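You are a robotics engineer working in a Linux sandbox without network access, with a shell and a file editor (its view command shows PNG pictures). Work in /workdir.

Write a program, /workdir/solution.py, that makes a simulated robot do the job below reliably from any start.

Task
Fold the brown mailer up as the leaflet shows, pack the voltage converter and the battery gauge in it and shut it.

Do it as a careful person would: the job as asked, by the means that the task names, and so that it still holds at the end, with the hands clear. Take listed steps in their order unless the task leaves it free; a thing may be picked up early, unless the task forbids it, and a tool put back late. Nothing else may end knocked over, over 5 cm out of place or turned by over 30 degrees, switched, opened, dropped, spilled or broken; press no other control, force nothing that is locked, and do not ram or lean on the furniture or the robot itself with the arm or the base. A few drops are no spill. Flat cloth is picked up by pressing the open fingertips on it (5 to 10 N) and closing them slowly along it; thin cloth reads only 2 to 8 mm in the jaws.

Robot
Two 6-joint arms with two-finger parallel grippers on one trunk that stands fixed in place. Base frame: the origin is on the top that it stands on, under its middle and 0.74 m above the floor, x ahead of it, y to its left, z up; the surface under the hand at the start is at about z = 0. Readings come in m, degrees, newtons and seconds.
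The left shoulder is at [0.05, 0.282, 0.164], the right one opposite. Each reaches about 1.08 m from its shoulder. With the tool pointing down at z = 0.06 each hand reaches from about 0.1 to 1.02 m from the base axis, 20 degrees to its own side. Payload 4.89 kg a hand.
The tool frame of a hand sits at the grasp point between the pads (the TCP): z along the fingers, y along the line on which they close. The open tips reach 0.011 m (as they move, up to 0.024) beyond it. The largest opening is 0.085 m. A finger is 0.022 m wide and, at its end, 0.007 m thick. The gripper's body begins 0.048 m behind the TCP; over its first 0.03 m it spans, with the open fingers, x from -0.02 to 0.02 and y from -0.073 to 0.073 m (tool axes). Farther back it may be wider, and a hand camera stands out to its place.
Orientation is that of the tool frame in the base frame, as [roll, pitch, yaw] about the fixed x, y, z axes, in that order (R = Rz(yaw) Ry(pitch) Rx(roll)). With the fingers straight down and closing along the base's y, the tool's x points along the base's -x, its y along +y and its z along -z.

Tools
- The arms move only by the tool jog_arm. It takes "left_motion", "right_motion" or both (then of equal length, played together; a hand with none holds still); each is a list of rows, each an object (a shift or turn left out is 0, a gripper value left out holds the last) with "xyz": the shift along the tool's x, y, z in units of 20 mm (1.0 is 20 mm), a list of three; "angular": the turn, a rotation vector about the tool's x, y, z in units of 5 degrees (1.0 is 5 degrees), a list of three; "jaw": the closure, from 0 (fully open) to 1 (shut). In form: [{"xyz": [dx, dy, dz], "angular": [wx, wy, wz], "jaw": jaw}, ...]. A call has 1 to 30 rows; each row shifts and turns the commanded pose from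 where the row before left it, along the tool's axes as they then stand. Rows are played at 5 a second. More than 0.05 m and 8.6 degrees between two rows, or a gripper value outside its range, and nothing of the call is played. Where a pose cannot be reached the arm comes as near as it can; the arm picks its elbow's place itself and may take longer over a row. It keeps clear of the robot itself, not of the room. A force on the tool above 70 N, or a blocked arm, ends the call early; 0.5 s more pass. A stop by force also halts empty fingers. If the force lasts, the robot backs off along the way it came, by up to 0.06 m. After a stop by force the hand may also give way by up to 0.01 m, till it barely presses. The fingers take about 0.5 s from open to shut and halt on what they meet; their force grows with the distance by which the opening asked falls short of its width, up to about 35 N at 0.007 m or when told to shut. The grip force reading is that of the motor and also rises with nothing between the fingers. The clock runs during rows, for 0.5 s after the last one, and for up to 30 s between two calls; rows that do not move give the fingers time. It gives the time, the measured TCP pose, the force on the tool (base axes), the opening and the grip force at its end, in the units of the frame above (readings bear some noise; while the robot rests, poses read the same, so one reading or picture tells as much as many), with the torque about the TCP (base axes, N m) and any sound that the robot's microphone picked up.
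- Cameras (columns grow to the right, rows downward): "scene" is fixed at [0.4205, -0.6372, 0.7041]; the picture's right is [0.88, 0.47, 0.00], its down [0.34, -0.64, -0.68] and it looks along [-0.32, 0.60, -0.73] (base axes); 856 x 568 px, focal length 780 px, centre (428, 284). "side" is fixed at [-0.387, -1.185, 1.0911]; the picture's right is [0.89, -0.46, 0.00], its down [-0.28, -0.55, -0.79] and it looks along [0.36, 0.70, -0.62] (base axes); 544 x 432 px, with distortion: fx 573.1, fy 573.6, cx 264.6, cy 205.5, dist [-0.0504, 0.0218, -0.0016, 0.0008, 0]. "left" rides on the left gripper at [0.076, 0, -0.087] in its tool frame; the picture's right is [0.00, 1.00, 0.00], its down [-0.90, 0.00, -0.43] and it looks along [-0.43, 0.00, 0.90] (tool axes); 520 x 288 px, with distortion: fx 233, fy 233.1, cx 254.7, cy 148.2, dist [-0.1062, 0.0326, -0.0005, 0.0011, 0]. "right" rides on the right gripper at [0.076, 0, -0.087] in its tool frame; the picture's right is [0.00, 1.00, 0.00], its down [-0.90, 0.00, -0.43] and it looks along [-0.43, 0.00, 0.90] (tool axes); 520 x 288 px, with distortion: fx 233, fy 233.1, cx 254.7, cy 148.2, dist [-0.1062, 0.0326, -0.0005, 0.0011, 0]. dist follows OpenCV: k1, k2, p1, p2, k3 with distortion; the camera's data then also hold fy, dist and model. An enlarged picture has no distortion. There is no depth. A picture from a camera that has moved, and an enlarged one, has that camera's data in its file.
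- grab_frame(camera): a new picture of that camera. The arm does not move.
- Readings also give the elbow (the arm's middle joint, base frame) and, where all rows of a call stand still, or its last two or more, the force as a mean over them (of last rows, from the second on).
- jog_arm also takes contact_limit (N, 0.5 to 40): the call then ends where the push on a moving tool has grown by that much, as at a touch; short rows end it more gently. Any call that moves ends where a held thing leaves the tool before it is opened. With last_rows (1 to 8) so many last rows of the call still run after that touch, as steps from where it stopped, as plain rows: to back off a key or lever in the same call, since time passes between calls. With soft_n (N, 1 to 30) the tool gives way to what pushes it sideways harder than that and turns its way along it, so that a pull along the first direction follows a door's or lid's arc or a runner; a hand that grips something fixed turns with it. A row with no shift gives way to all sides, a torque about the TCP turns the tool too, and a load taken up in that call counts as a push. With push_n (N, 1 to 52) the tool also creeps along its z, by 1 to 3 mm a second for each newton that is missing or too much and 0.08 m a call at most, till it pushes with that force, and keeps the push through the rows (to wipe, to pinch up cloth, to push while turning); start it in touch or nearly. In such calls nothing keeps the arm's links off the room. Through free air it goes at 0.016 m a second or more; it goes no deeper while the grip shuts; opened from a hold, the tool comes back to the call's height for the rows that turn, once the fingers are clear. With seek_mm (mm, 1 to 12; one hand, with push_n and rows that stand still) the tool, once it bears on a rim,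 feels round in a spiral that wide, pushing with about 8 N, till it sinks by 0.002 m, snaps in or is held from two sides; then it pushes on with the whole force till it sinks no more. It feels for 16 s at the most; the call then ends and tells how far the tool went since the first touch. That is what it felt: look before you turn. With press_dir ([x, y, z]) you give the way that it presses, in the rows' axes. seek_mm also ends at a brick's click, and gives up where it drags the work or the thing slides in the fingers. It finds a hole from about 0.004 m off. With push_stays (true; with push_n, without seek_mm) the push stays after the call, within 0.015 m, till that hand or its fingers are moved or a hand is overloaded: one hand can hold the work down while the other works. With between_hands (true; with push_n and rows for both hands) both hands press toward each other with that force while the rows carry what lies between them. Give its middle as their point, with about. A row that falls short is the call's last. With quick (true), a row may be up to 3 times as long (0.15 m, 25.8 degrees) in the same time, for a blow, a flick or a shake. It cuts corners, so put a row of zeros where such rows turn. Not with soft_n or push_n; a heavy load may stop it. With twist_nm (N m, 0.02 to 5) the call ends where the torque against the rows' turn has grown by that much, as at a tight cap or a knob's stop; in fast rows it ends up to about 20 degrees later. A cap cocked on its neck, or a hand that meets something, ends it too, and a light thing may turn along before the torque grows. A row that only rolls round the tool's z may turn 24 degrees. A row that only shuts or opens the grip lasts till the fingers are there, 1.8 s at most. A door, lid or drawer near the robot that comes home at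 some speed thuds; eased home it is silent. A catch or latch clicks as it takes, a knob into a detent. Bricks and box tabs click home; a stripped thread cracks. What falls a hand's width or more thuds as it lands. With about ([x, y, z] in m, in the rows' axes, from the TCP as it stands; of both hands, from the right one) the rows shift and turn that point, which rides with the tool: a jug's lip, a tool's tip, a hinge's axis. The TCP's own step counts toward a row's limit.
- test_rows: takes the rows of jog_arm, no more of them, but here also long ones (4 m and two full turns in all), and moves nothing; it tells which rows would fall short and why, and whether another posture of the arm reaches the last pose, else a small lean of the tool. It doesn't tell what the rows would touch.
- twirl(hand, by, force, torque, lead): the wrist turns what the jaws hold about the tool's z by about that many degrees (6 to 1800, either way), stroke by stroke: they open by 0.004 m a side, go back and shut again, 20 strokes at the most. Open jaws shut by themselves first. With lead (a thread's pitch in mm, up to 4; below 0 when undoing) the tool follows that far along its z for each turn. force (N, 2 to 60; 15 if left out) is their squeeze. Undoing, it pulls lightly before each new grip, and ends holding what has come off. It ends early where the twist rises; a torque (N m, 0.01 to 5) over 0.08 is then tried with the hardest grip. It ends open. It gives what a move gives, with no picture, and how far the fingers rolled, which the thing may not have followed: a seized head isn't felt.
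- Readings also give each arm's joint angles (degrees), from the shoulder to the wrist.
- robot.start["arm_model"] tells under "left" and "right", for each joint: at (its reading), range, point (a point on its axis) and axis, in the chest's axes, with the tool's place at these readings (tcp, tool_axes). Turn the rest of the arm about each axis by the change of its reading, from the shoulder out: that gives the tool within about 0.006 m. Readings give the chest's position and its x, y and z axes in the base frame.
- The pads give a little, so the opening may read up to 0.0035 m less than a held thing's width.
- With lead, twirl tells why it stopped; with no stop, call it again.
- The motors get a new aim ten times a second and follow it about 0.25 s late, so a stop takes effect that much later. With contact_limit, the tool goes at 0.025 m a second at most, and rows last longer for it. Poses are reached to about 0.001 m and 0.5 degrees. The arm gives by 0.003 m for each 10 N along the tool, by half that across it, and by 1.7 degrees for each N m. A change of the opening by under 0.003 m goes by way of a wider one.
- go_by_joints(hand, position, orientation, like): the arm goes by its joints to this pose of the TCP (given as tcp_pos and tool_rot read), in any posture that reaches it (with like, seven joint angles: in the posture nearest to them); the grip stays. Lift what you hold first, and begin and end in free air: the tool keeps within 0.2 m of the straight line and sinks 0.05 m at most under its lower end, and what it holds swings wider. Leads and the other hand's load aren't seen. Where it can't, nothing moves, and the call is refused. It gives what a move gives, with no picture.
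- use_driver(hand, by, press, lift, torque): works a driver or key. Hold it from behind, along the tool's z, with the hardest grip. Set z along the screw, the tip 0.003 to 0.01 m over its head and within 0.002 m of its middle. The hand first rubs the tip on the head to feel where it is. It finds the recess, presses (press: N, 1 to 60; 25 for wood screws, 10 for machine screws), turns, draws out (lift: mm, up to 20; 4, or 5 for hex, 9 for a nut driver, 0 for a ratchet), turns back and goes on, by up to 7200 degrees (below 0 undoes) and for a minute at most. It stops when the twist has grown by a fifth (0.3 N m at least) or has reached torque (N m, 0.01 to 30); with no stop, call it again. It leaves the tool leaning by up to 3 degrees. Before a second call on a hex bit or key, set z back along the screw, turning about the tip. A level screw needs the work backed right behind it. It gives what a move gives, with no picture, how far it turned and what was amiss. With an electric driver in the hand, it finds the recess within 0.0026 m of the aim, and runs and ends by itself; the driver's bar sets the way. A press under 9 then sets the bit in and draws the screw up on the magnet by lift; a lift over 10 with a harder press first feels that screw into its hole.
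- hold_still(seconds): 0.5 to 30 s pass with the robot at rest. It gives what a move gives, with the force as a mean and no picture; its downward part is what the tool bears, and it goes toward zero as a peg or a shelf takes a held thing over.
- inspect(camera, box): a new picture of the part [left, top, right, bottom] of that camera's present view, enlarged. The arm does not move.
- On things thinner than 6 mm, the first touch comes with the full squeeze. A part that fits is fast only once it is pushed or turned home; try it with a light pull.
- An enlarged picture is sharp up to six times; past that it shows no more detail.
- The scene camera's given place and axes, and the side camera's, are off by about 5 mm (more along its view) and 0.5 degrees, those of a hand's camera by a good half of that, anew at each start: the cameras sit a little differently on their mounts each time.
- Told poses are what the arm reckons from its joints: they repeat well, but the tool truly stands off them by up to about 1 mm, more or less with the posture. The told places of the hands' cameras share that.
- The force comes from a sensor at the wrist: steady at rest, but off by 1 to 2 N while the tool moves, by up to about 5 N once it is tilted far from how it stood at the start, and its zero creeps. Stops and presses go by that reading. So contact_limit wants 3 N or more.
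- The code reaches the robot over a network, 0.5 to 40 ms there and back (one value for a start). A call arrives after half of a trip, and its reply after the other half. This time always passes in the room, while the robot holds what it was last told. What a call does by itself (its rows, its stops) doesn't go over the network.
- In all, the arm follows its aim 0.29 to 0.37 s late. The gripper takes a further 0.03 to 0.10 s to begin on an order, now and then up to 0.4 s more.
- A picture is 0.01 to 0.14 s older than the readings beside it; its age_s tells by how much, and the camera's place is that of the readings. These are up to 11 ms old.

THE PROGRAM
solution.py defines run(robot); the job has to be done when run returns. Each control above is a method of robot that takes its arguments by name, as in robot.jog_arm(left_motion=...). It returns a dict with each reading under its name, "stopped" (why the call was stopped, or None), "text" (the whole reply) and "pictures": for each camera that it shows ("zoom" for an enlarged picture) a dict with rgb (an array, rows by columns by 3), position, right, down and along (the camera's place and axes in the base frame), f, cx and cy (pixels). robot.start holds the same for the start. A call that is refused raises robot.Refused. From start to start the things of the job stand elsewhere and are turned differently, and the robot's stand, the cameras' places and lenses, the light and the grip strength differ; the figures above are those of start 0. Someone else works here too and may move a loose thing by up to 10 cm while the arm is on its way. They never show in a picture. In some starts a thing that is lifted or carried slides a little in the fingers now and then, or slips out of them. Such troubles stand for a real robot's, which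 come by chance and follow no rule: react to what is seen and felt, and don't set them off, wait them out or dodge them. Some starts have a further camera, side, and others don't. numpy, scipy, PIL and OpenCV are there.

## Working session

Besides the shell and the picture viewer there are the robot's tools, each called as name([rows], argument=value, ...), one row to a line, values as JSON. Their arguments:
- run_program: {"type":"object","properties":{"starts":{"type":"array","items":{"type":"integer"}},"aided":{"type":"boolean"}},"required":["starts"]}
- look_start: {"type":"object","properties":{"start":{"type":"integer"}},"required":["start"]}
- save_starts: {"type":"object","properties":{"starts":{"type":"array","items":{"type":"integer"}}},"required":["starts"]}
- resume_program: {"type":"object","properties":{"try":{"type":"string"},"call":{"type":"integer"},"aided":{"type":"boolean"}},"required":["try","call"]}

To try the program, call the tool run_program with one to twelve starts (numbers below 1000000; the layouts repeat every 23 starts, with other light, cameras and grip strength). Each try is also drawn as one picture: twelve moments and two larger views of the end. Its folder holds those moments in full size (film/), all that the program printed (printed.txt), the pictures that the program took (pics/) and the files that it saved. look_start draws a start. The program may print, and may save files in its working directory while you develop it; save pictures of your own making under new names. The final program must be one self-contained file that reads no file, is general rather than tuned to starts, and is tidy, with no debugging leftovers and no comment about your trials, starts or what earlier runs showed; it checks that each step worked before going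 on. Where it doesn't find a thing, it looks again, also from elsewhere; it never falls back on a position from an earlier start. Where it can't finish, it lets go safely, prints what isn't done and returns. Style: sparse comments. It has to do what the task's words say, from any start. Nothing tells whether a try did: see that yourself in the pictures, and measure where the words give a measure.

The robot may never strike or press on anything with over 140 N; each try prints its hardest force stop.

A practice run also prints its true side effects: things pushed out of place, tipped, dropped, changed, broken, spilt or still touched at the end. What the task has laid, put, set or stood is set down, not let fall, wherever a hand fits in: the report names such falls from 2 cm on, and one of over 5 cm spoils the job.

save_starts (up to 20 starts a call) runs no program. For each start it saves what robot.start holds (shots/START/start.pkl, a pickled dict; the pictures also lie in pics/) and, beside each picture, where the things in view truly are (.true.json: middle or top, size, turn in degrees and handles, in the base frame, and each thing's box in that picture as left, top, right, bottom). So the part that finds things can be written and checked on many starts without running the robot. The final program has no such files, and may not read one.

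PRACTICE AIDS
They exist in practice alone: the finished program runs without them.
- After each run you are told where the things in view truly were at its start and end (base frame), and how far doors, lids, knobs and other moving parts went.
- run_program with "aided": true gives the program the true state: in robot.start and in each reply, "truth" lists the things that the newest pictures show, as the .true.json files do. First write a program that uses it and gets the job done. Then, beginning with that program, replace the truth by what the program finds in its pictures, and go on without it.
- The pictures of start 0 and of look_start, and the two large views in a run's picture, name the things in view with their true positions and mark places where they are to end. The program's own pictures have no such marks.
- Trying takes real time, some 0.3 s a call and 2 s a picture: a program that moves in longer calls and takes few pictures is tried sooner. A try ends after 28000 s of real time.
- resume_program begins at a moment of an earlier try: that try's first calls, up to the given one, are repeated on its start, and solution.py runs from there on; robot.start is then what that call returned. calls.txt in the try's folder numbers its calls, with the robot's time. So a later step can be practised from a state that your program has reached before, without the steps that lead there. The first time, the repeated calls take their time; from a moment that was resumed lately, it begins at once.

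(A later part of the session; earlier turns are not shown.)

```bash
cd /workdir; cat src/10_geometry.py src/20_rig.py
```

```text
"""Folds the roll-end mailer, packs the converter and the gauge in it and shuts it."""
import copy
import heapq
import itertools
import re

import cv2
import numpy as np
from scipy import ndimage
from scipy.optimize import least_squares
from scipy.spatial.distance import cdist
from scipy.spatial.transform import Rotation

SIDE = {'left': 1, 'right': -1}
OTHER = {'left': 'right', 'right': 'left'}


class Trouble(Exception):
    pass


class Cramped(Trouble):
    pass


def vec(*values):
    return np.array(values, float)


X, Y, Z = np.eye(3)


def unit(v):
    return v / np.linalg.norm(v)


def turn(axis, degrees):
    return cv2.Rodrigues(unit(axis) * np.radians(degrees))[0]


def cos(degrees):
    return np.cos(np.radians(degrees))


def sin(degrees):
    return np.sin(np.radians(degrees))


def wrap(degrees, period=360):
    return (degrees + period / 2) % period - period / 2


def rotvec(R):
    return Rotation.from_matrix(R).as_rotvec()


def upright(x, lean=0, toward=X):
    """Tool axes: fingers down, camera toward x, then the wrist leaned toward a direction."""
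    x = unit(vec(x[0], x[1], 0))
    return turn(np.cross(Z, toward), lean) @ np.column_stack([x, np.cross(x, Z), -Z])


def reach_of(jaw):
    """How far the fingertips stand beyond the TCP."""
    return 0.011 + 0.0132 * (1 - (1 - jaw) ** 2)


def jaw_for(opening):
    return float(np.clip(1 - opening / 0.085, 0, 1))


def pose_at(point, R, local, jaw=1.0):
    """The pose (position, axes, jaw) that brings a point of the tool to a place."""
    return point - R @ local, R, jaw


def between(a, b, step=0.04, swing=8.0, extra_roll=0):
    """Poses that lead from a to b; the roll about the tool's z may go the long way round."""
    axis = np.cross(a[1][:, 2], b[1][:, 2])
    tilt = np.degrees(np.arctan2(np.linalg.norm(axis), a[1][:, 2] @ b[1][:, 2]))
    axis = axis if tilt > 1e-6 else Z
    rest = (turn(axis, tilt) @ a[1]).T @ b[1]
    roll = np.degrees(np.arctan2(rest[1, 0], rest[0, 0]))
    roll -= np.sign(roll) * extra_roll
    n = int(max(1, np.ceil(np.linalg.norm(b[0] - a[0]) / step), np.ceil(np.hypot(tilt, roll) / swing)))
    return [(a[0] + (b[0] - a[0]) * t, turn(axis, tilt * t) @ a[1] @ turn(Z, roll * t), a[2] + (b[2] - a[2]) * t)
            for t in np.arange(1, n + 1) / n]


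def through(poses, **limits):
    return [p for a, b in zip(poses, poses[1:]) for p in between(a, b, **limits)]


def shifted(pose, shift):
    return pose[0] + shift, pose[1], pose[2]


# ---- the robot as balls (x, y, z, radius)

def chain(a, b, radius, n):
    points = a[..., None, :] + (b - a)[..., None, :] * np.linspace(0, 1, n)[:, None]
    return np.concatenate([points, np.full((*points.shape[:-1], 1), radius)], -1)


POST = np.vstack([chain(vec(0, 0, 0.008), vec(0, 0, 0.035), 0.046, 3), chain(vec(-0.06, 0, 0.09), vec(0.035, 0, 0.09), 0.034, 5),
                  chain(vec(0, 0, 0.1), vec(-0.12, 0, 0.8), 0.023, 28)])
ARM_FEET = np.vstack([chain(vec(0.06, y, 0), vec(0.06, y, 0.2), radius, n)[:k] for y in (0.42, -0.42) for radius, n, k in ((0.088, 2, 1), (0.068, 6, 6))])
NOTHING = np.zeros((0, 4))
PADS = 6  # so many of a hand's first balls are its pads
ELBOW_ROOM = 0.27, 0.68  # how far the arms may swing out behind and beside the stand
AMPLE = 0.03


def hand_shape(jaw):
    w, tip = 0.0425 * (1 - jaw), reach_of(jaw)
    finger = [(0.005, w + 0.003, tip - 0.007, 0.006), (-0.005, w + 0.003, tip - 0.007, 0.006), (0, w + 0.004, tip - 0.019, 0.011),
              (0, w + 0.008, tip - 0.034, 0.013), (0, 0.016 + 0.85 * w, tip - 0.05, 0.015), (0, 0.03 + 0.6 * w, -0.042, 0.017),
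              (0, 0.045 + 0.24 * w, -0.062, 0.019), (0, 0.02, -0.068, 0.022), (0, 0.025, -0.09, 0.022)]
    balls = [(x, s * y, z, r) for x, y, z, r in finger for s in (1, -1)]
    balls += [(-0.038, 0, -0.096, 0.02), (-0.038, 0, -0.112, 0.02), (0.082, 0, -0.098, 0.026), (0.05, 0, -0.115, 0.014)]
    return balls + [(0, 0, z, 0.04) for z in (-0.125, -0.15, -0.18, -0.21, -0.242, -0.265)]


HAND_SHAPES = np.array([hand_shape(jaw) for jaw in np.linspace(0, 1, 101)])


def hand_balls(path, shape=None):
    p, R, jaw = map(np.array, zip(*path))
    balls = HAND_SHAPES[np.rint(jaw * 100).astype(int)] if shape is None else np.tile(shape, (len(p), 1, 1))
    balls[..., :3] = p[:, None] + balls[..., :3] @ R.transpose(0, 2, 1)
    return balls


def arm_balls(hand, path):
    """For each pose the balls of the arm's upper and lower part; and how far the path stays from the arm's limits."""
    p, R, _ = map(np.array, zip(*path))
    s = SIDE[hand]
    shoulder, wrist = np.tile(vec(0.06, 0.42 * s, 0.164), (len(p), 1)), p - 0.242 * R[..., 2]
    dx, dy, _ = (wrist - shoulder).T
    out = np.hypot(dx, dy)
    pan = np.arctan2(dy, dx) + s * np.arcsin(0.134 / np.maximum(out, 0.135))
    ahead, inward = np.stack([np.cos(pan), np.sin(pan), 0 * pan], 1), s * np.stack([np.sin(pan), -np.cos(pan), 0 * pan], 1)
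    link = s * np.cross(inward, R[..., 2])
    bent = np.linalg.norm(link, axis=1)
    link /= bent[:, None] + 1e-9
    bend = wrist - 0.1 * link
    x, z = ((bend - shoulder) * ahead).sum(1), (bend - shoulder)[:, 2]
    span = np.hypot(x, z)
    last = np.unwrap(np.arctan2(-s * (R[..., 1] * link).sum(1), -(R[..., 0] * link).sum(1)))
    lift = np.arctan2(x, z) - np.arccos(np.clip((span ** 2 + 0.425 ** 2 - 0.392 ** 2) / (2 * 0.425 * span), -1, 1))
    elbow = shoulder + 0.425 * (np.sin(lift)[:, None] * ahead + np.cos(lift)[:, None] * Z)
    upper = [chain(shoulder - 0.08 * Z, shoulder + 0.02 * Z, 0.065, 3), chain(shoulder + 0.06 * inward, shoulder + 0.158 * inward, 0.06, 3),
             chain(shoulder + 0.138 * inward, elbow + 0.138 * inward, 0.052, 9), chain(elbow + 0.15 * inward, elbow + 0.02 * inward, 0.057, 4)]
    forearm = elbow + 0.007 * inward, bend - 0.127 * inward
    lower = [chain(forearm[0], 1.055 * forearm[1] - 0.055 * forearm[0], 0.046, 11), chain(bend - 0.147 * inward, bend, 0.042, 5),
             chain(bend - 0.02 * link, wrist, 0.042, 4)]
    slack = np.min([out - 0.17, bent - 0.4, span - 0.17, 0.795 - span, 0.15 * (np.radians(171) - abs(last))])
    return np.hstack(upper), np.hstack(lower), slack


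def all_balls(hand, path):
    return np.hstack([hand_balls(path), *arm_balls(hand, path)[:2]]).reshape(-1, 4)


def gap(a, b):
    """The least distance between two sets of balls, up to AMPLE."""
    a = a.reshape(-1, 4)
    for _ in range(3):
        if not len(b):
            return AMPLE
        low, high = (b[:, :3] - b[:, 3:]).min(0) - AMPLE, (b[:, :3] + b[:, 3:]).max(0) + AMPLE
        a, b = b, a[np.all((a[:, :3] + a[:, 3:] > low) & (a[:, :3] - a[:, 3:] < high), 1)]
    return (cdist(a[:, :3], b[:, :3]) - a[:, 3:] - b[:, 3]).min(initial=AMPLE)


def clearance(hand, path, hard, bodies=NOTHING, load=None, enough=-1.0):
    """The least room along a path; bodies are the other arm's, load is what the hand holds."""
    upper, lower, least = arm_balls(hand, path)
    if least < enough:
        return least
    own = hand_balls(path)
    apart = np.linalg.norm(own[:, PADS:, None, :3] - upper[:, None, :, :3], axis=3) - own[:, PADS:, None, 3] - upper[:, None, :, 3]
    x, y, z, radius = np.hstack([own[:, PADS:], lower, upper]).T
    least = min(least, apart.min(), (z - radius).min() + 0.01, (x - radius).min() + ELBOW_ROOM[0], ELBOW_ROOM[1] - (abs(y) + radius).max())
    if load is not None:
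        own = np.hstack([own, hand_balls(path, load)])
    for part, (others, allowance) in itertools.product((own, lower, upper), ((POST, 0), (hard, 0), (bodies, 0.005))):
        if least >= enough:
            least = min(least, gap(part, others) - allowance)
    return least


def sampled(path, count=12):
    return path[::max(1, len(path) // count)] + path[-1:]


# ---- the mailer: u along its length, v toward the lid, from the middle of its floor

CARD = 0.003
HINGE_V, HINGE_U, EAR_U = 0.0515, 0.088, 0.085


def mirrored(half):
    return half + [(-u, v) for u, v in half[::-1]]


def make_panels():
    """name: (parent, distance of the hinge from the middle, outward direction, outline in the flat blank)."""
    notch = [(0.011 * cos(a), -0.111 + 0.011 * sin(a)) for a in (0, 30, 60)]
    corner = [(0.0524 + 0.02 * cos(a), 0.243 + 0.02 * sin(a)) for a in (0, 30, 60, 90)]
    panels = {'floor': (None, HINGE_V, Y, mirrored([(0.088, -0.0515), (0.088, 0.0515)])),
              'front': ('floor', HINGE_V, -Y, mirrored(notch[::-1] + [(0.085, -0.111), (0.085, -0.0515)])),
              'back': ('floor', HINGE_V, Y, mirrored([(0.085, 0.0515), (0.085, 0.11)])),
              'lid': ('back', 0.11, Y, mirrored([(0.0778, 0.11), (0.0778, 0.21)])),
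              'flap': ('lid', 0.21, Y, mirrored([(0.0724, 0.21)] + corner))}
    ear = [(0.085, 0.0545), (0.1327, 0.0545), (0.1327, 0.0935), (0.1074, 0.107), (0.085, 0.109)]
    wing = [(0.0778, 0.113), (0.0837, 0.114), (0.096, 0.12), (0.1117, 0.1335), (0.1268, 0.154), (0.1268, 0.1864), (0.0778, 0.204)]
    inner = [(0.154, 0.0486), (0.2117, 0.0455), (0.2117, 0.009), (0.2144, 0.009)]
    for s in (1, -1):
        ends = {'outer': ('floor', HINGE_U, [(0.088, -0.0529), (0.147, -0.0529), (0.147, 0.0529), (0.088, 0.0529)]),
                'top': (('outer', s), 0.147, [(0.147, -0.0529), (0.154, -0.0486), (0.154, 0.0486), (0.147, 0.0529)]),
                'inner': (('top', s), 0.154, [(u, -v) for u, v in inner] + inner[::-1]),
                'front ear': ('front', EAR_U, [(u, -v) for u, v in ear[::-1]]),
                'back ear': ('back', EAR_U, ear), 'wing': ('lid', 0.077, wing)}
        for name, (parent, hinge, outline) in ends.items():
            panels[name, s] = (parent, hinge, s * X, [(s * u, v) for u, v in outline[::s]])
    return {name: (*rest, np.array([(u, v, CARD / 2) for u, v in outline])) for name, (*rest, outline) in panels.items()}


PANELS = make_panels()


def spread(outline, step):
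    """Points on and within an outline."""
    rim = [a + (b - a) * t for a, b in zip(outline, np.roll(outline, -1, 0))
           for t in np.arange(0, 1, step / max(step, np.linalg.norm(b - a)))]
    low, high = outline.min(0), outline.max(0)
    grid = [vec(u, v, low[2]) for u in np.arange(low[0] + step, high[0], step) for v in np.arange(low[1] + step, high[1], step)]
    return np.array(rim + [p for p in grid if cv2.pointPolygonTest(outline[:, :2].astype('f4'), (p[0], p[1]), False) > 0])


PANEL_POINTS = {name: spread(panel[3], 0.012) for name, panel in PANELS.items()}


class Mailer:
    """Where the mailer lies and how far each crease is folded (degrees); the floor's is minus the back's while it rests on its lid."""

    def __init__(self, x, y, yaw, folds=None):
        self.centre, self.yaw, self.R = vec(x, y, 0), yaw, turn(Z, yaw)
        self.folds = {**dict.fromkeys(PANELS, 0), **(folds or {})}
        self.u, self.v = self.R[:, 0], self.R[:, 1]

    def at(self, u, v, z):
        return self.centre + self.R @ vec(u, v, z)

    def local(self, point):
        return (point - self.centre) @ self.R

    def moved(self, x, y, yaw):
        return Mailer(x, y, yaw, self.folds)

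    def folded(self, folds):
        return Mailer(*self.centre[:2], self.yaw, {**self.folds, **folds})

    def frames(self):
        """For each panel, the turn and shift that take it from the flat blank to its place."""
        frames = {None: (self.R, self.centre)}
        for name, (parent, hinge, out, _) in PANELS.items():
            R, t = frames[parent]
            fold, pivot = turn(np.cross(out, Z), self.folds[name]), hinge * out + CARD / 2 * Z
            frames[name] = R @ fold, t + R @ (pivot - fold @ pivot)
        return frames

    def balls(self, without=()):
        frames = self.frames()
        points = np.vstack([p @ frames[n][0].T + frames[n][1] for n, p in PANEL_POINTS.items() if n not in without])
        return np.column_stack([points, np.full(len(points), CARD / 2)])


# ---- the arms

def around_shoulder(hand, path, bulge):
    """Bends a straight path into an arc about the arm's first axis."""
    axis = vec(0.06, 0.42 * SIDE[hand], 0)
    t = np.linspace(0, 1, len(path))
    (x0, y0, _), (x1, y1, _) = path[0][0] - axis, path[-1][0] - axis
    radius = np.interp(t, (0, 1), np.hypot((x0, x1), (y0, y1))) + bulge * np.sin(np.pi * t)
    angle = np.interp(t, (0, 1), np.arctan2((y0, y1), (x0, x1)))
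    return [(axis + vec(r * np.cos(a), r * np.sin(a), p[2]), R, jaw) for r, a, (p, R, jaw) in zip(radius, angle, path)]


class Rig:
    """Keeps the commanded poses and turns paths of poses into rows."""

    def __init__(self, robot):
        self.robot, self.reading, self.clicks = robot, robot.start, 0
        self.aim = {h: (*self.measured(h), jaw_for(robot.start[h + '_opening'])) for h in SIDE}

    def measured(self, hand):
        return vec(*self.reading[hand + '_tcp_pos']), Rotation.from_euler('xyz', self.reading[hand + '_tool_rot'], True).as_matrix()

    def force(self, hand):
        return vec(*self.reading[hand + '_force'])

    def opening(self, hand):
        return self.reading[hand + '_opening']

    def rows(self, hand, path):
        rows, (p, R, _) = [], self.aim[hand]
        for q, S, jaw in path:
            rows.append({'xyz': (R.T @ (q - p) / 0.02).tolist(), 'angular': (np.degrees(rotvec(R.T @ S)) / 5).tolist(),
                         'jaw': float(np.clip(jaw, 0, 1))})
            p, R = q, S
        return rows

    def play(self, paths, carrying=False, **options):
        """Plays a path for one hand or both; False if that was stopped on the way."""
        count = max(map(len, paths.values()))
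        paths = {h: list(path) + [path[-1]] * (count - len(path)) for h, path in paths.items()}
        first = 0
        while first < count:
            part = {h: path[first:first + 30] for h, path in paths.items()}
            self.reading = self.robot.jog_arm(**{h + '_motion': self.rows(h, path) for h, path in part.items()}, **options)
            self.aim.update({h: path[-1] for h, path in part.items()})
            self.clicks += 'click' in self.reading['text']
            stop = self.reading['stopped']
            if not stop:
                first += 30
                continue
            row = re.search(r'row (\d+)', stop)
            done = min(count - 1, first + (int(row[1]) - 1 if row else 0))
            self.aim = {h: (*self.measured(h), paths[h][done][2] if h in paths else self.aim[h][2]) for h in SIDE}
            if carrying or 'left the tool' not in stop:
                return False
            # Card that was only brushed by both pads counts as let go, too.
            first = done + 1
            rest = {h: through([self.aim[h], path[min(first, count - 1)]], step=0.01) + path[first + 1:] for h, path in paths.items()}
            return self.play(rest, **options)
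        return True

    def go(self, hand, *poses, step=0.04, swing=8.0, **options):
        return self.play({hand: through([self.aim[hand], *poses], step=step, swing=swing)}, **options)

    def move(self, hand, *poses, **options):
        if not self.go(hand, *poses, **options):
            raise Trouble(f"the {hand} hand was stopped: {self.reading['stopped']}")

    def grip(self, hand, jaw, rows=2):
        self.play({hand: [(*self.aim[hand][:2], jaw)] * rows})

    def touch(self, hand, shift, force=4.0, step=0.002):
        """Moves till the tool meets something; True if it did."""
        return not self.go(hand, shifted(self.aim[hand], shift), step=step, contact_limit=force)

    def press(self, hand, force):
        """Bears down with this force till the hand is next moved."""
        pose = self.aim[hand]
        self.play({hand: [pose] * 6}, push_n=force, push_stays=True, press_dir=(pose[1].T @ -Z).tolist())
        self.resync(hand)

    def wait(self, seconds):
        self.reading = self.robot.hold_still(seconds=seconds)

    def bodies(self, hand):
        return all_balls(hand, [self.aim[hand]])

    def route(self, hand, goal, hard, load=None, tries=1500):
        """A path to the goal that keeps clear of everything, or None."""
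        ends, bodies = (self.aim[hand], goal), self.bodies(OTHER[hand])

        def free(path, need):
            return clearance(hand, path[:1] + through(path, step=0.012, swing=4), hard, bodies, load, need) >= need

        def raised(pose, height, along_tool):
            return shifted(pose, max(0, height - pose[0][2]) * (pose[1][:, 2] / min(-0.7, pose[1][2, 2]) if along_tool else Z))

        rooms = [clearance(hand, [pose], hard, bodies, load) - 0.002 for pose in ends]
        for margin, height in itertools.product((0.02, 0.01), (0, 0.06, 0.11, 0.16, 0.22, 0.3)):
            exits = [[p for p in (raised(pose, height, False), raised(pose, height, True)) if free([pose, p], min(margin, room))][:1]
                     for pose, room in zip(ends, rooms)]
            for a, b, bulge, extra in itertools.product(*exits, (None, 0, -0.05, 0.08), (0, 360)):
                middle = [a] + between(a, b, 0.03, 7, extra)
                middle = middle if bulge is None else around_shoulder(hand, middle, bulge)
                if free(middle, margin):
                    return through([ends[0]] + middle + [goal])
        # Else two trees of random steps grow from the ends till they meet.
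        trees, chance = [[[pose]] for pose in ends], np.random.default_rng(0)
        for n in range(tries):
            branch = trees[n % 2][chance.integers(len(trees[n % 2]))]
            p, R, jaw = branch[-1]
            size = chance.uniform(0.2, 1)
            pose = p + size * chance.normal((0, 0, 0.04), 0.07), turn(Z, size * chance.normal(0, 35)) @ turn(chance.normal(size=3), 14 * size) @ R, jaw
            if pose[1][2, 2] < -0.7 and pose[0][2] > min(p[2], 0.1) and free([branch[-1], pose], 0.01 if len(branch) > 1 else min(0.01, rooms[n % 2])):
                trees[n % 2].append(branch + [pose])
                for other in sorted(trees[1 - n % 2], key=lambda b: np.linalg.norm(b[-1][0] - pose[0]) + 0.1 * np.linalg.norm(b[-1][1] - pose[1]))[:3]:
                    if free([pose, other[-1]], 0.01):
                        return through((branch + [pose] + other[::-1])[::1 - 2 * (n % 2)])
        return None

    def travel(self, hand, goal, hard, load=None):
        path = self.route(hand, goal, hard, load)
        if path is None:
            raise Cramped(f'the {hand} hand finds no free way')
        if not self.play({hand: path + [goal]}, carrying=load is not None):
            raise Trouble(f"the {hand} hand was stopped on its way: {self.reading['stopped']}")
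        self.resync(hand)
        if np.linalg.norm(self.aim[hand][0] - goal[0]) > 0.0015:
            self.move(hand, goal)
            self.resync(hand)

    def resync(self, hand):
        """In free air the hand stands where it is aimed."""
        self.aim[hand] = (*self.measured(hand), self.aim[hand][2])
```

```bash
cd /workdir; cat src/40_strokes.py src/45_plan.py
```

```text
# ---- strokes of the hands

def tip_corner(R, jaw, direction):
    """The point of the fingertips' ends that lies farthest along a direction (tool frame)."""
    d = np.tanh(30 * (direction @ R))
    return vec(0.011 * d[0], (0.0425 * (1 - jaw) + 0.007) * d[1], reach_of(jaw))


def tip_at(point, R, direction, jaw=1.0):
    return pose_at(point, R, tip_corner(R, jaw, direction), jaw)


def carried(pose, source, target):
    """Where a hand that holds the mailer is once the mailer has gone from source to target."""
    return target.at(*source.local(pose[0])), target.R @ source.R.T @ pose[1], pose[2]


def swung(pose, pivot, axis, degrees):
    R = turn(axis, degrees)
    return pivot + R @ (pose[0] - pivot), R @ pose[1], pose[2]


def push_arc(hinge, out, x, radii, angles, leans):
    """A fingertip behind a panel, driving it round its crease while the hand leans outward."""
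    path = []
    for radius, a, lean in np.broadcast(radii, angles, leans):
        along, normal = cos(a) * out + sin(a) * Z, cos(a) * Z - sin(a) * out
        path.append(tip_at(hinge + radius * along - CARD / 2 * normal, upright(x, lean, out), normal if a > 90 else -out))
    return path


def press_paths(spots, away, height=0.03):
    """Ways to come down on a spot with the shut fingers, the wrist leaning away."""
    return [[tip_at(spot + z * Z, upright(turn(Z, roll) @ away, lean, turn(Z, way) @ away), -Z) for z in (height, 0.007, 0)]
            for lean in (12, 27) for way in (0, 45, -45, 90, -90) for spot in spots for roll in (0, 90, 180, 270)]


def top_paths(mailer, end, u, v, leans, slants):
    """Ways to come down on the top of a rolled wall."""
    out = end * mailer.u
    return [[pose_at(mailer.at(end * u, v, z), turn(mailer.u, slant) @ upright(x, lean, out), vec(0, 0, reach_of(1))) for z in (0.095, 0.072, 0.065)]
            for lean in leans for slant in slants for x in (-mailer.v, mailer.v, out)]


def front_grips(mailer, end, leans):
    """Ways to pinch the front wall toward one end: above it and on it."""
    (R, shift), angle = mailer.frames()['front'], mailer.folds['front'] - mailer.folds['floor']
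    along, spot = -R[:, 1], R @ vec(0.035 * end, -HINGE_V - 0.024, CARD / 2) + shift
    return [[pose_at(spot + back * along, turn(mailer.u, 90 - angle) @ upright(x * mailer.u, lean, end * mailer.u), vec(0, 0, 0.024), jaw)
             for back, jaw in ((0.055, jaw_for(0.03)), (0, jaw_for(0.03)), (0, 1.0))] for lean in leans for x in (end, -end)]


def sliding_grips(mailer):
    """Ways to take hold of the mailer to slide it: by its front wall, or while that is flat with both fingertips on its floor."""
    if mailer.folds['front'] > 45:
        return [grip for lean in (0, 15, 28) for end in (1, -1) for grip in front_grips(mailer, end, [lean])]
    sides, jaw = (mailer.v, -mailer.v, mailer.u, -mailer.u), jaw_for(0.06)
    return [[pose_at(mailer.at(0, 0.01, CARD + z + 0.011 * sin(abs(lean))), upright(x, lean, x), vec(0, 0, reach_of(jaw)), jaw) for z in (0.03, 0.007, 0)]
            for lean in (0, 20, -20) for x in sides]


def pry_paths(mailer, u):
    """Beside the flat front wall's edge, and up with it."""
    out = -mailer.v
    return [push_arc(mailer.at(u, -HINGE_V, CARD / 2), out, x, (0.0675, 0.06, 0.06), (6, 0, 50), 0) for x in (out, -out)]


def front_paths(mailer, us):
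    """Under the raised front wall and over to the inside."""
    out, angles = -mailer.v, np.linspace(max(10, mailer.folds['front'] - 10), 138, 22)
    for u, x, lean in itertools.product(us, (-out, out), (30, 18)):
        hinge = mailer.at(u, -HINGE_V, CARD / 2)
        arc = push_arc(hinge, out, x, 0.05, angles, np.interp(angles, (0, 90, 138), (20, lean, 6)))
        yield [shifted(arc[0], 0.02 * out)] + arc


def back_paths(mailer, end):
    """Under the raised tuck flap, over to the front, then down the back wall to overbend its crease and off again."""
    out, first = mailer.v, max(4, mailer.folds['back'] - 6)
    for lean, u, x in itertools.product((28, 20, 12), (0.035, 0), (out, -out)):
        hinge, angles = mailer.at(u * end, HINGE_V, CARD / 2), np.linspace(first, 136, 28)
        radii = np.interp(angles, (first, first + 36), (0.2115 - 0.0235 * np.tan(np.radians(lean)), 0.198))
        arc = push_arc(hinge, out, x, radii, angles, np.interp(angles, (first, 35, 70, 120), (lean, lean, 30, 0)))
        arc += push_arc(hinge, out, x, np.linspace(0.198, 0.048, 8), np.linspace(136, 126, 8), 10)
        angles = np.r_[130:163:4, 158:93:-8]
        arc += push_arc(hinge, out, x, 0.048, angles, np.interp(angles, (94, 126, 150), (30, 10, 0)))
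        yield [shifted(arc[0], 0.02 * out + 0.004 * Z)] + arc + [shifted(arc[-1], 0.025 * out + 0.01 * Z)]


def finger_against(point, R, normal, toward, jaw):
    """A fingertip's side just touching a face; of open jaws, the finger that lies toward a direction."""
    y, thick = (0, 0.007) if jaw == 1 else (np.sign(toward @ R[:, 1]) * (0.0425 * (1 - jaw) + 0.0035), 0.0035)
    depth = abs(normal @ R[:, 0]) * 0.011 + abs(normal @ R[:, 1]) * thick
    return pose_at(point - depth * normal, R, vec(0, y, reach_of(jaw)), jaw)


# jaw, turn of the hand at the start and the end, lean outward and to the front at the start and the end, height
SWEEPS = {'front ear': [(1, (90, 90), (14, 0), (8, 14), 0.03), (1, (270, 270), (14, 10), (5, 28), 0.03), (1, (0, 90), (14, 0), (8, 14), 0.03)],
          'back ear': [(1, (0, 90), (42, 0), (15, 30), 0.022), (1, (270, 270), (42, 0), (10, 32), 0.022),
                       (0, (90, 90), (23, 0), (10, 28), 0.038), (0, (270, 270), (23, 0), (10, 35), 0.038)],
          'wing': [(jaw, (roll, roll), (lean, 0), (8, 28), 0.108) for jaw, lean in ((0, 12), (1, 20)) for roll in (90, 270)]}


def sweep_paths(mailer, panel, last_angle):
    """Ways for a fingertip to sweep an ear or a wing round, from behind its wall to the inside, and to let it go."""
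    name, end = panel
    side, out = -1 if name == 'front ear' else 1, end * mailer.u
    first_angle = min(0, mailer.folds[panel]) - 20
    angles = np.linspace(first_angle, last_angle, int((last_angle - first_angle) / 10) + 1)
    frames = [mailer.folded({panel: a}).frames()[panel] for a in angles]
    for jaw, rolls, first, last, height in SWEEPS[name]:
        path = []
        for t, (R, shift) in zip(np.interp(angles, (40, 135), (0, 1)), frames):
            roll, lean, slant = vec(rolls[0], *first) * (1 - t) + vec(rolls[1], *last) * t
            axes = turn(mailer.u, slant) @ upright(cos(roll) * out - sin(roll) * mailer.v, lean, out)
            point = R @ vec(end * (PANELS[panel][1] + 0.04 - 0.003 * t), side * (HINGE_V + height), 0) + shift
            path.append(finger_against(point, axes, R[:, 2], -out, jaw))
        yield [shifted(path[0], 0.008 * (out + side * mailer.v))] + path + path[-2:-10:-1] + [shifted(path[-9], 0.015 * out + 0.01 * Z)]


def roll_paths(mailer, end):
    for x, v, slant in ((-1, -0.008, 8), (-1, -0.01, 14), (-1, -0.005, 22), (1, -0.003, 29)):
        yield roll_path(mailer, end, x * mailer.v, v, slant)


def roll_path(mailer, end, x, v, slant):
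    """The inner finger raises an end panel and drives it over the ears while the outer one backs it."""
    out = end * mailer.u
    keys = [(0.238, 0.012, 25, None)]
    keys += [(HINGE_U + 0.107 * cos(a) + 0.007, 0.0015 + 0.107 * sin(a), np.interp(a, (40, 85), (25, 15)), None) for a in range(10, 86, 5)]
    for a in range(0, 91, 10):
        u = 0.0845 - 0.046 * sin(a) + 0.0115 * cos(a)
        keys.append((u, 0.0605 + 0.046 * cos(a) + 0.0015 * sin(a), 15, max(u, np.interp(a, (70, 90), (0.098, 0.094)))))
    keys += [(0.042, 0.054, 13, 0.091), (0.045, 0.045, 10, 0.0905), (0.047, 0.036, 6, 0.0905), (0.052, 0.03, 3, 0.0905),
             (0.06, 0.027, 0, 0.09), (0.067, 0.028, 0, 0.09), (0.074, 0.032, 0, 0.0897), (0.079, 0.034, 0, 0.0897)]
    path = []
    for u, z, lean, outer in keys:
        R = turn(mailer.u, slant) @ upright(x, lean, out)
        opening = 0 if outer is None else (outer - u) / cos(lean)
        jaw = jaw_for(opening)
        path.append(pose_at(mailer.at(end * u, v, z), R, vec(0, -np.sign(R[:, 1] @ out) * opening / 2, reach_of(jaw)), jaw))
    return path


def flap_paths(mailer, end):
    """Pinches the flap from above and turns it about its crease."""
    R, shift = mailer.frames()['flap']
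    along, hinge = R[:, 1], R @ vec(0.035 * end, 0.21, CARD / 2) + shift
    slant = np.degrees(np.arctan2(-along @ mailer.v, along[2]))
    for lean, x in itertools.product((10, 25, 0), (end, -end)):
        axes = turn(mailer.u, slant) @ upright(x * mailer.u, lean, end * mailer.u)
        above, on = [pose_at(hinge + r * along, axes, vec(0, 0, reach_of(1)), jaw_for(0.04)) for r in (0.07, 0.02)]
        yield [above, on] + [swung((*on[:2], 1), hinge, mailer.u, a) for a in range(0, 81, 5)]


def shut_paths(mailer, end):
    for u, x in itertools.product((0.01, 0.025, 0.04), (end, -end)):
        yield shut_path(mailer, end * u, x * mailer.u)


def shut_path(mailer, u, x):
    """The front finger folds the flap, the rear one drives the lid; together they tuck the flap in."""
    def face(name, v, lid, flap):
        R, shift = mailer.folded({'back': 91, 'lid': lid, 'flap': flap}).frames()[name]
        return R @ vec(u, v, 0) + shift, -R[:, 2]

    first, rest, path = mailer.folds['lid'], mailer.folds['flap'], []
    keys = [(first, flap, 0.042, -25) for flap in np.linspace(rest - 20, 95, 10)]
    keys += [(lid, np.interp(lid, (0, 35), (95, 118)), np.interp(lid, (0, 60, 74), (0.042, 0.034, 0.02)), np.interp(lid, (0, 74), (-25, 30)))
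             for lid in np.linspace(first, 74, 11)[1:]]
    for lid, flap, reach, slant in keys:
        R = turn(mailer.u, slant) @ upright(x)
        back = np.sign(R[:, 1] @ mailer.v) * R[:, 1]
        (point, normal), (hinge, rear) = face('flap', 0.21 + reach, lid, flap), face('lid', 0.11, lid, flap)
        point = point + 0.007 * back * (normal @ back > 0)
        opening = np.clip((hinge - point) @ rear / (back @ rear), 0.045 if flap < 90 else 0.02, 0.07)
        path.append(pose_at(point + opening / 2 * back, R, vec(0, 0, reach_of(jaw_for(opening))), jaw_for(opening)))
    reach = (point + opening * back - hinge) @ np.cross(rear, mailer.u) * -1
    for t in np.linspace(0.125, 1, 8):
        lid, opening = 74 + 12 * t, 0.06
        R = turn(mailer.u, 30 - 22 * t) @ upright(x)
        back = np.sign(R[:, 1] @ mailer.v) * R[:, 1]
        point = face('lid', 0.11 + abs(reach), lid, 90)[0]
        path.append(pose_at(point - opening / 2 * back, R, vec(0, 0, reach_of(jaw_for(opening))), jaw_for(opening)))
    return path


def thing_grips(thing):
    """Ways to grip a block across its width: above it and on it."""
    for spare, lean, side, x in itertools.product((0.024, 0.012), (12, 22, 30, 40), (1, -1), (1, -1)):
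        R, jaw = upright(x * thing.along, lean, side * thing.along), jaw_for(thing.width + spare)
        on = pose_at(thing.centre + (0.0065 + 0.011 * sin(lean)) * Z, R, vec(0, 0, reach_of(jaw_for(thing.width))), jaw)
        yield [shifted(on, 0.06 * Z), on]


def set_down(grip, thing, spot, height):
    """The poses that lower a gripped block from a height to a spot."""
    R = turn(Z, spot.yaw - thing.yaw)
    down = spot.centre + R @ (grip[0] - thing.centre), R @ grip[1], jaw_for(thing.width + 0.004)
    return [shifted(down, height * Z), down]


def slots(mailer, thing, ends):
    """Where a block may lie across the mailer toward these ends."""
    return [Block(mailer.at(end * (0.048 - 0.6 * thing.width), 0.004, 0), mailer.yaw + yaw, thing.length, thing.width)
            for end in ends for yaw in (90, -90)]


# ---- planning: which hand works where, and where the mailer has to lie for it

GOOD, FAIR = 0.012, 0.003  # room that is sought, and room that will do
GIVE = vec(0, 0, 0, 0.009)  # card yields, so a hand may come that much nearer to it
WALL = ('outer', 'top', 'inner')
REST = {hand: (vec(0.46, 0.47 * s, 0.38), upright(-X), 0.0) for hand, s in SIDE.items()}
PARKED = {hand: all_balls(hand, [pose]) for hand, pose in REST.items()}
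SHOULDERS = np.array([(0.06 + 0.15 * cos(a), s * (0.42 + 0.15 * sin(a)), 0.164, 0.06) for s in (1, -1) for a in range(-130, -54, 15)])
STAND = np.vstack([POST, ARM_FEET, SHOULDERS, *PARKED.values()])


def placed(balls, source, target):
    return np.column_stack([source.local(balls[:, :3]) @ target.R.T + target.centre, balls[:, 3]])


class Step:
    """The ways, in order of liking, to do a part of some work with the leading or the helping hand."""

    def __init__(self, leading, paths, card):
        self.leading, self.paths, self.tall = leading, list(paths), card[card[:, 2] > 0.1] - GIVE / 2
        self.rooms = [gap(hand_balls(sampled(path))[:, PADS:], card - GIVE) for path in self.paths]

    def ways(self, leader, source, place, room, space, enough):
        """(room, path, the balls that the arm sweeps) of each way that has enough room with the mailer at a place."""
        hand, hard = leader if self.leading else OTHER[leader], np.vstack([room, placed(self.tall, source, place)])
        for path, inherent in zip(self.paths, self.rooms):
            if inherent >= enough:
                poses = [carried(pose, source, place) for pose in sampled(path)]
                free = min(inherent, clearance(hand, poses, hard, enough=enough))
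                if free >= enough and len(space):
                    free = min(free, gap(arm_balls(hand, poses)[0], space))
                if free >= enough:
                    yield free, path, all_balls(hand, sampled(poses, 6))


class Work:
    """Steps of both hands; space is where the card moves, left where it then stands, bearing what needs the table under it."""

    def __init__(self, mailer, end, steps, space=NOTHING, bearing=(), left=NOTHING, hands=tuple(SIDE)):
        self.mailer, self.end, self.steps, self.space, self.left, self.hands = mailer, end, steps, space, left, hands
        self.bearing = np.array([(*point, 0) for point in (mailer.centre, *bearing)])
        self.most = min(max(step.rooms) for step in steps)

    def choose(self, hand, place, room, bench, enough, cap):
        """The least room and a path for each step, with the mailer at this place; None if there is less than enough."""
        space = placed(self.space, self.mailer, place)
        limit = min(cap, gap(space, np.vstack([room, POST, ARM_FEET])), gap(placed(self.left, self.mailer, place), STAND))
        if limit < enough or not bench.holds(placed(self.bearing, self.mailer, place), 0.012):
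            return None
        ways, best = [], None
        for step in self.steps:
            ways.append(list(step.ways(hand, self.mailer, place, room, space[space[:, 2] > 0.09], enough)))
            if not ways[-1]:
                return None
        for least, first, bodies in ways[0]:
            least, paths = min(least, limit), [first]
            for others in ways[1:]:
                most, chosen = enough - 0.001, None
                for free, path, balls in others:
                    if least >= enough and most < cap and free > most + 0.001:
                        free = min(free, gap(balls, bodies) - 0.005)
                        most, chosen = (free, path) if free > most + 0.001 else (most, chosen)
                least, paths = min(least, most), paths + [chosen]
            if least >= enough:
                best, enough = (least, paths), least + 0.001
        return best


def moving(mailer, panel, angles):
    """The balls of the card that rises off the table as a crease takes these angles."""
    balls = np.vstack([mailer.folded({panel: angle}).balls() for angle in angles])
    return balls[balls[:, 2] > 0.008]


def tipped(back):
    """With its back wall only a little up, the mailer rests on its lid."""
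    return {'back': back, 'floor': -back}


def holding(mailer, end, leans=(25, 15, 8, 0), tilt=0):
    """The helping hand pinches the front wall, sets it upright and may tilt the mailer about its own end."""
    paths = []
    for path in front_grips(mailer, end, leans):
        erect = swung(path[-1], mailer.at(0, -HINGE_V, CARD / 2), mailer.u, mailer.folds['front'] - 89)
        paths.append(path + [erect, swung(erect, mailer.at(end * HINGE_U, 0, 0), end * mailer.v, tilt)])
    return Step(False, paths, mailer.balls(without=['front']))


def front_works(mailer):
    """The wall is pried up in line with the hand that holds the floor down, else the blank would turn about that hand."""
    swing, card = moving(mailer, 'front', (30, 60, 90, 135)), mailer.balls(without=['front'])
    for u in (0.03, -0.03, 0.06, -0.06):
        steps = [Step(False, press_paths([mailer.at(u, 0.02, CARD)], mailer.v), np.vstack([card, swing])),
                 Step(True, pry_paths(mailer, u), card), Step(True, front_paths(mailer, np.sign(u) * vec(-0.035, -0.06, 0.06, 0.035)), card)]
        yield Work(mailer, 0, steps, swing)


def crease_works(mailer):
    pivot, angles = mailer.at(0, HINGE_V, CARD / 2), np.arange(5, 56, 5) + mailer.folds['floor']
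    tilted = np.vstack([mailer.folded(tipped(a)).balls() for a in (20, 40, 55)])
    for end in (1, -1):
        swings = [path + [swung(path[-1], pivot, -mailer.u, max(0, a)) for a in angles] for path in front_grips(mailer, end, (0, 15, 28))]
        spots = [mailer.at(-end * u, 0.09, CARD) for u in (0.07, 0.04)]
        steps = Step(True, swings, mailer.balls(without=['front'])), Step(False, press_paths(spots, -end * mailer.u), tilted)
        yield Work(mailer, end, steps, tilted[tilted[:, 2] > 0.008], spots)


def back_works(mailer):
    height, mailer = 0.03 - 0.07 * sin(mailer.folds['floor']), mailer.folded({'floor': 0})
    swing = moving(mailer, 'back', (mailer.folds['back'], 30, 50, 70, 90, 105, 120, 135, 148))
    lid = ['back', 'lid', 'flap', *itertools.product(('wing', 'back ear'), (1, -1))]
    for end, u in itertools.product((1, -1), (0.15, 0.18)):
        spot = mailer.at(-end * u, 0, CARD)
        steps = Step(True, back_paths(mailer, end), mailer.balls(without=lid)), Step(False, press_paths([spot], -end * mailer.u, height), swing)
        yield Work(mailer, end, steps, swing, [spot], moving(mailer, 'back', [88]))


def end_works(mailer, ends):
    for end in ends:
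        ears, wall = [('back ear', end), ('front ear', end)], [(name, end) for name in WALL]
        erect = mailer.folded({'front': 89, 'back': min(91, mailer.folds['back'])})
        steps = [holding(mailer, -end, (15, 25, 8, 0), 12), Step(True, roll_paths(erect, end), erect.balls(without=ears + wall))]
        for ear, angle in zip(ears, (160, 150)):
            steps.append(Step(True, sweep_paths(erect, ear, angle), erect.balls(without=[ear])))
            erect = erect.folded({ear: 90})
        erect = erect.folded(dict.fromkeys(wall, 90))
        steps.append(Step(True, top_paths(erect, end, 0.0815, -0.005, (0, 10), (10, 20)), erect.balls()))
        yield Work(mailer, end, steps, moving(mailer, ('outer', end), (15, 45, 70, 90)), [mailer.at(-end * HINGE_U, 0, 0), mailer.at(end * 0.06, 0, 0)])


def wing_works(mailer, ends):
    for end in ends:
        wing = 'wing', end
        yield Work(mailer, end, [holding(mailer, -end), Step(True, sweep_paths(mailer, wing, 168), mailer.balls(without=[wing]))])


def flap_works(mailer):
    for end in (1, -1):
        yield Work(mailer, end, [holding(mailer, -end), Step(True, flap_paths(mailer, end), mailer.balls(without=['flap']))])


def shut_works(mailer):
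    swing = moving(mailer.folded({'flap': 100}), 'lid', (0, 25, 50, 75))
    for end in (1, -1):
        steps = [Step(True, shut_paths(mailer, end), mailer.balls(without=['lid', 'flap', ('wing', 1), ('wing', -1)])),
                 Step(False, top_paths(mailer, -end, 0.0895, 0, (25, 15), (0, 15, 25)), swing)]
        yield Work(mailer, end, steps, bearing=[mailer.at(-end * 0.0895, 0, 0)])


def best_work(works, place, room, bench, enough, cap):
    """(room, work, leading hand, paths) with the most room, or None."""
    best = None
    for work in works:
        for hand in work.hands:
            found = work.choose(hand, place, room, bench, enough, cap)
            if found:
                best, enough = (found[0], work, hand, found[1]), found[0] + 0.001
                if found[0] >= cap:
                    return best
    return best


def room_map(mailer, fixed, xs, ys, yaws):
    """The room round the card for each turn and place of a grid."""
    cell, card = (xs[1] - xs[0]) / 4, mailer.local(mailer.balls()[:, :3])
    gx, gy, gz = np.arange(xs[0] - 0.3, xs[-1] + 0.3, cell), np.arange(ys[0] - 0.3, ys[-1] + 0.3, cell), np.arange(0, card[:, 2].max() + 0.01, 0.01)
    field = np.full((len(gz), len(gx), len(gy)), AMPLE, 'f4')
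    for *middle, radius in fixed:
        i, j, k = [slice(*np.searchsorted(axis, (c - radius - AMPLE, c + radius + AMPLE))) for axis, c in zip((gx, gy, gz), middle)]
        distance = np.sqrt((gx[i, None] - middle[0]) ** 2 + (gy[j] - middle[1]) ** 2 + (gz[k, None, None] - middle[2]) ** 2)
        field[k, i, j] = np.minimum(field[k, i, j], distance - radius - CARD / 2)
    cells = [np.rint((card @ turn(Z, yaw).T + (0.3, 0.3, 0)) / (cell, cell, 0.01)).astype(int) for yaw in yaws]
    return np.array([np.min([field[k, i::4, j::4][:len(xs), :len(ys)] for i, j, k in points], 0) for points in cells])


def ways_from(mailer, bench, room, most=400):
    """Ways (lists of places) on which the mailer can slide to free places on the table, the shortest first."""
    xs, ys = [c + 0.01 * np.arange(int((low - c) * 100) - 1, int((high - c) * 100) + 2)
              for c, low, high in zip(mailer.centre, np.minimum(mailer.centre[:2], (0.06, -0.24)), np.maximum(mailer.centre[:2], (0.38, 0.24)))]
    yaws = mailer.yaw + np.arange(-180, 181, 5)
    rooms = room_map(mailer, np.vstack([room, STAND]), xs, ys, yaws)
    for (k, yaw), (i, x) in itertools.product(enumerate(yaws), enumerate(xs)):
        if not bench.holds(PANELS['floor'][3] @ turn(Z, yaw).T + x * X, -0.018):
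            rooms[k, i] = -1
    rooms = np.pad(rooms, 1, constant_values=-1)
    start = len(yaws) // 2 + 1, abs(xs - mailer.centre[0]).argmin() + 1, abs(ys - mailer.centre[1]).argmin() + 1
    moves = [(move, np.linalg.norm(move)) for move in itertools.product((-1, 0, 1), repeat=3) if any(move)]
    queue, came = [(0, start, None)], {}
    while queue:
        cost, cell, before = heapq.heappop(queue)
        if cell not in came:
            came[cell] = before
            for (k, i, j), length in moves:
                near = cell[0] + k, cell[1] + i, cell[2] + j
                # Card that starts against something may only move away from it.
                if near not in came and rooms[near] > max(-0.5, min(0.004, max(rooms[cell] - 0.001, rooms[start] - 0.002))):
                    heapq.heappush(queue, (cost + length * (1 + 300 * max(0, GOOD - rooms[near])), near, cell))
    goals = [cell for cell in came if cell != start and rooms[cell] > min(0.007, rooms[start] + 0.004)]
    for cell in goals[::len(goals) // most + 1]:
        way = []
        while cell:
            way.append(mailer.moved(xs[cell[1] - 1], ys[cell[2] - 1], yaws[cell[0] - 1]))
            cell = came[cell]
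        yield way[::-1]


def slide_path(way, room, hops=3):
    """The first stretch of a way that one grip can do, if new grips can do the rest: (place, hand, path) or None."""
    mailer, best = way[0], (1, None, None)
    card = mailer.balls(without=['front', 'floor']) - GIVE
    card = card[card[:, 2] > 0.008]

    def free(hand, grip, place):
        poses = [carried(pose, mailer, place) for pose in grip[:2]]
        return (clearance(hand, poses, room, PARKED[OTHER[hand]], enough=0.006) >= 0.006
                and gap(all_balls(hand, poses), placed(card, mailer, place)) > GOOD)

    for grip, hand in itertools.product(sliding_grips(mailer), SIDE):
        count = next((n for n, place in enumerate(way) if not free(hand, grip, place)), len(way))
        best = max(best, (count, hand, grip), key=lambda b: b[0])
        if count == len(way):
            break
    count, hand, grip = best
    if grip and (count == len(way) or hops > 1 and slide_path(way[count - 1:], room, hops - 1)):
        return way[count - 1], hand, grip + [carried(grip[-1], mailer, place) for place in way[1:count]]
    return None


def alike(a, b):
    return np.linalg.norm(a.centre - b.centre) < 0.03 and abs(wrap(a.yaw - b.yaw)) < 20


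def find_place(works, mailer, room, bench, enough, shunned):
    """A slide toward the nearest place with good room for one of the works, else toward the best; or None."""
    best = None
    for way in ways_from(mailer, bench, room):
        found = not any(alike(way[-1], other) for other in shunned) and best_work(works, way[-1], room, bench, enough, GOOD)
        slide = found and slide_path(way, room)
        if slide:
            best, enough = slide, found[0] + 0.001
            if found[0] >= min(GOOD, found[1].most) - 0.001:
                break
    return best
```

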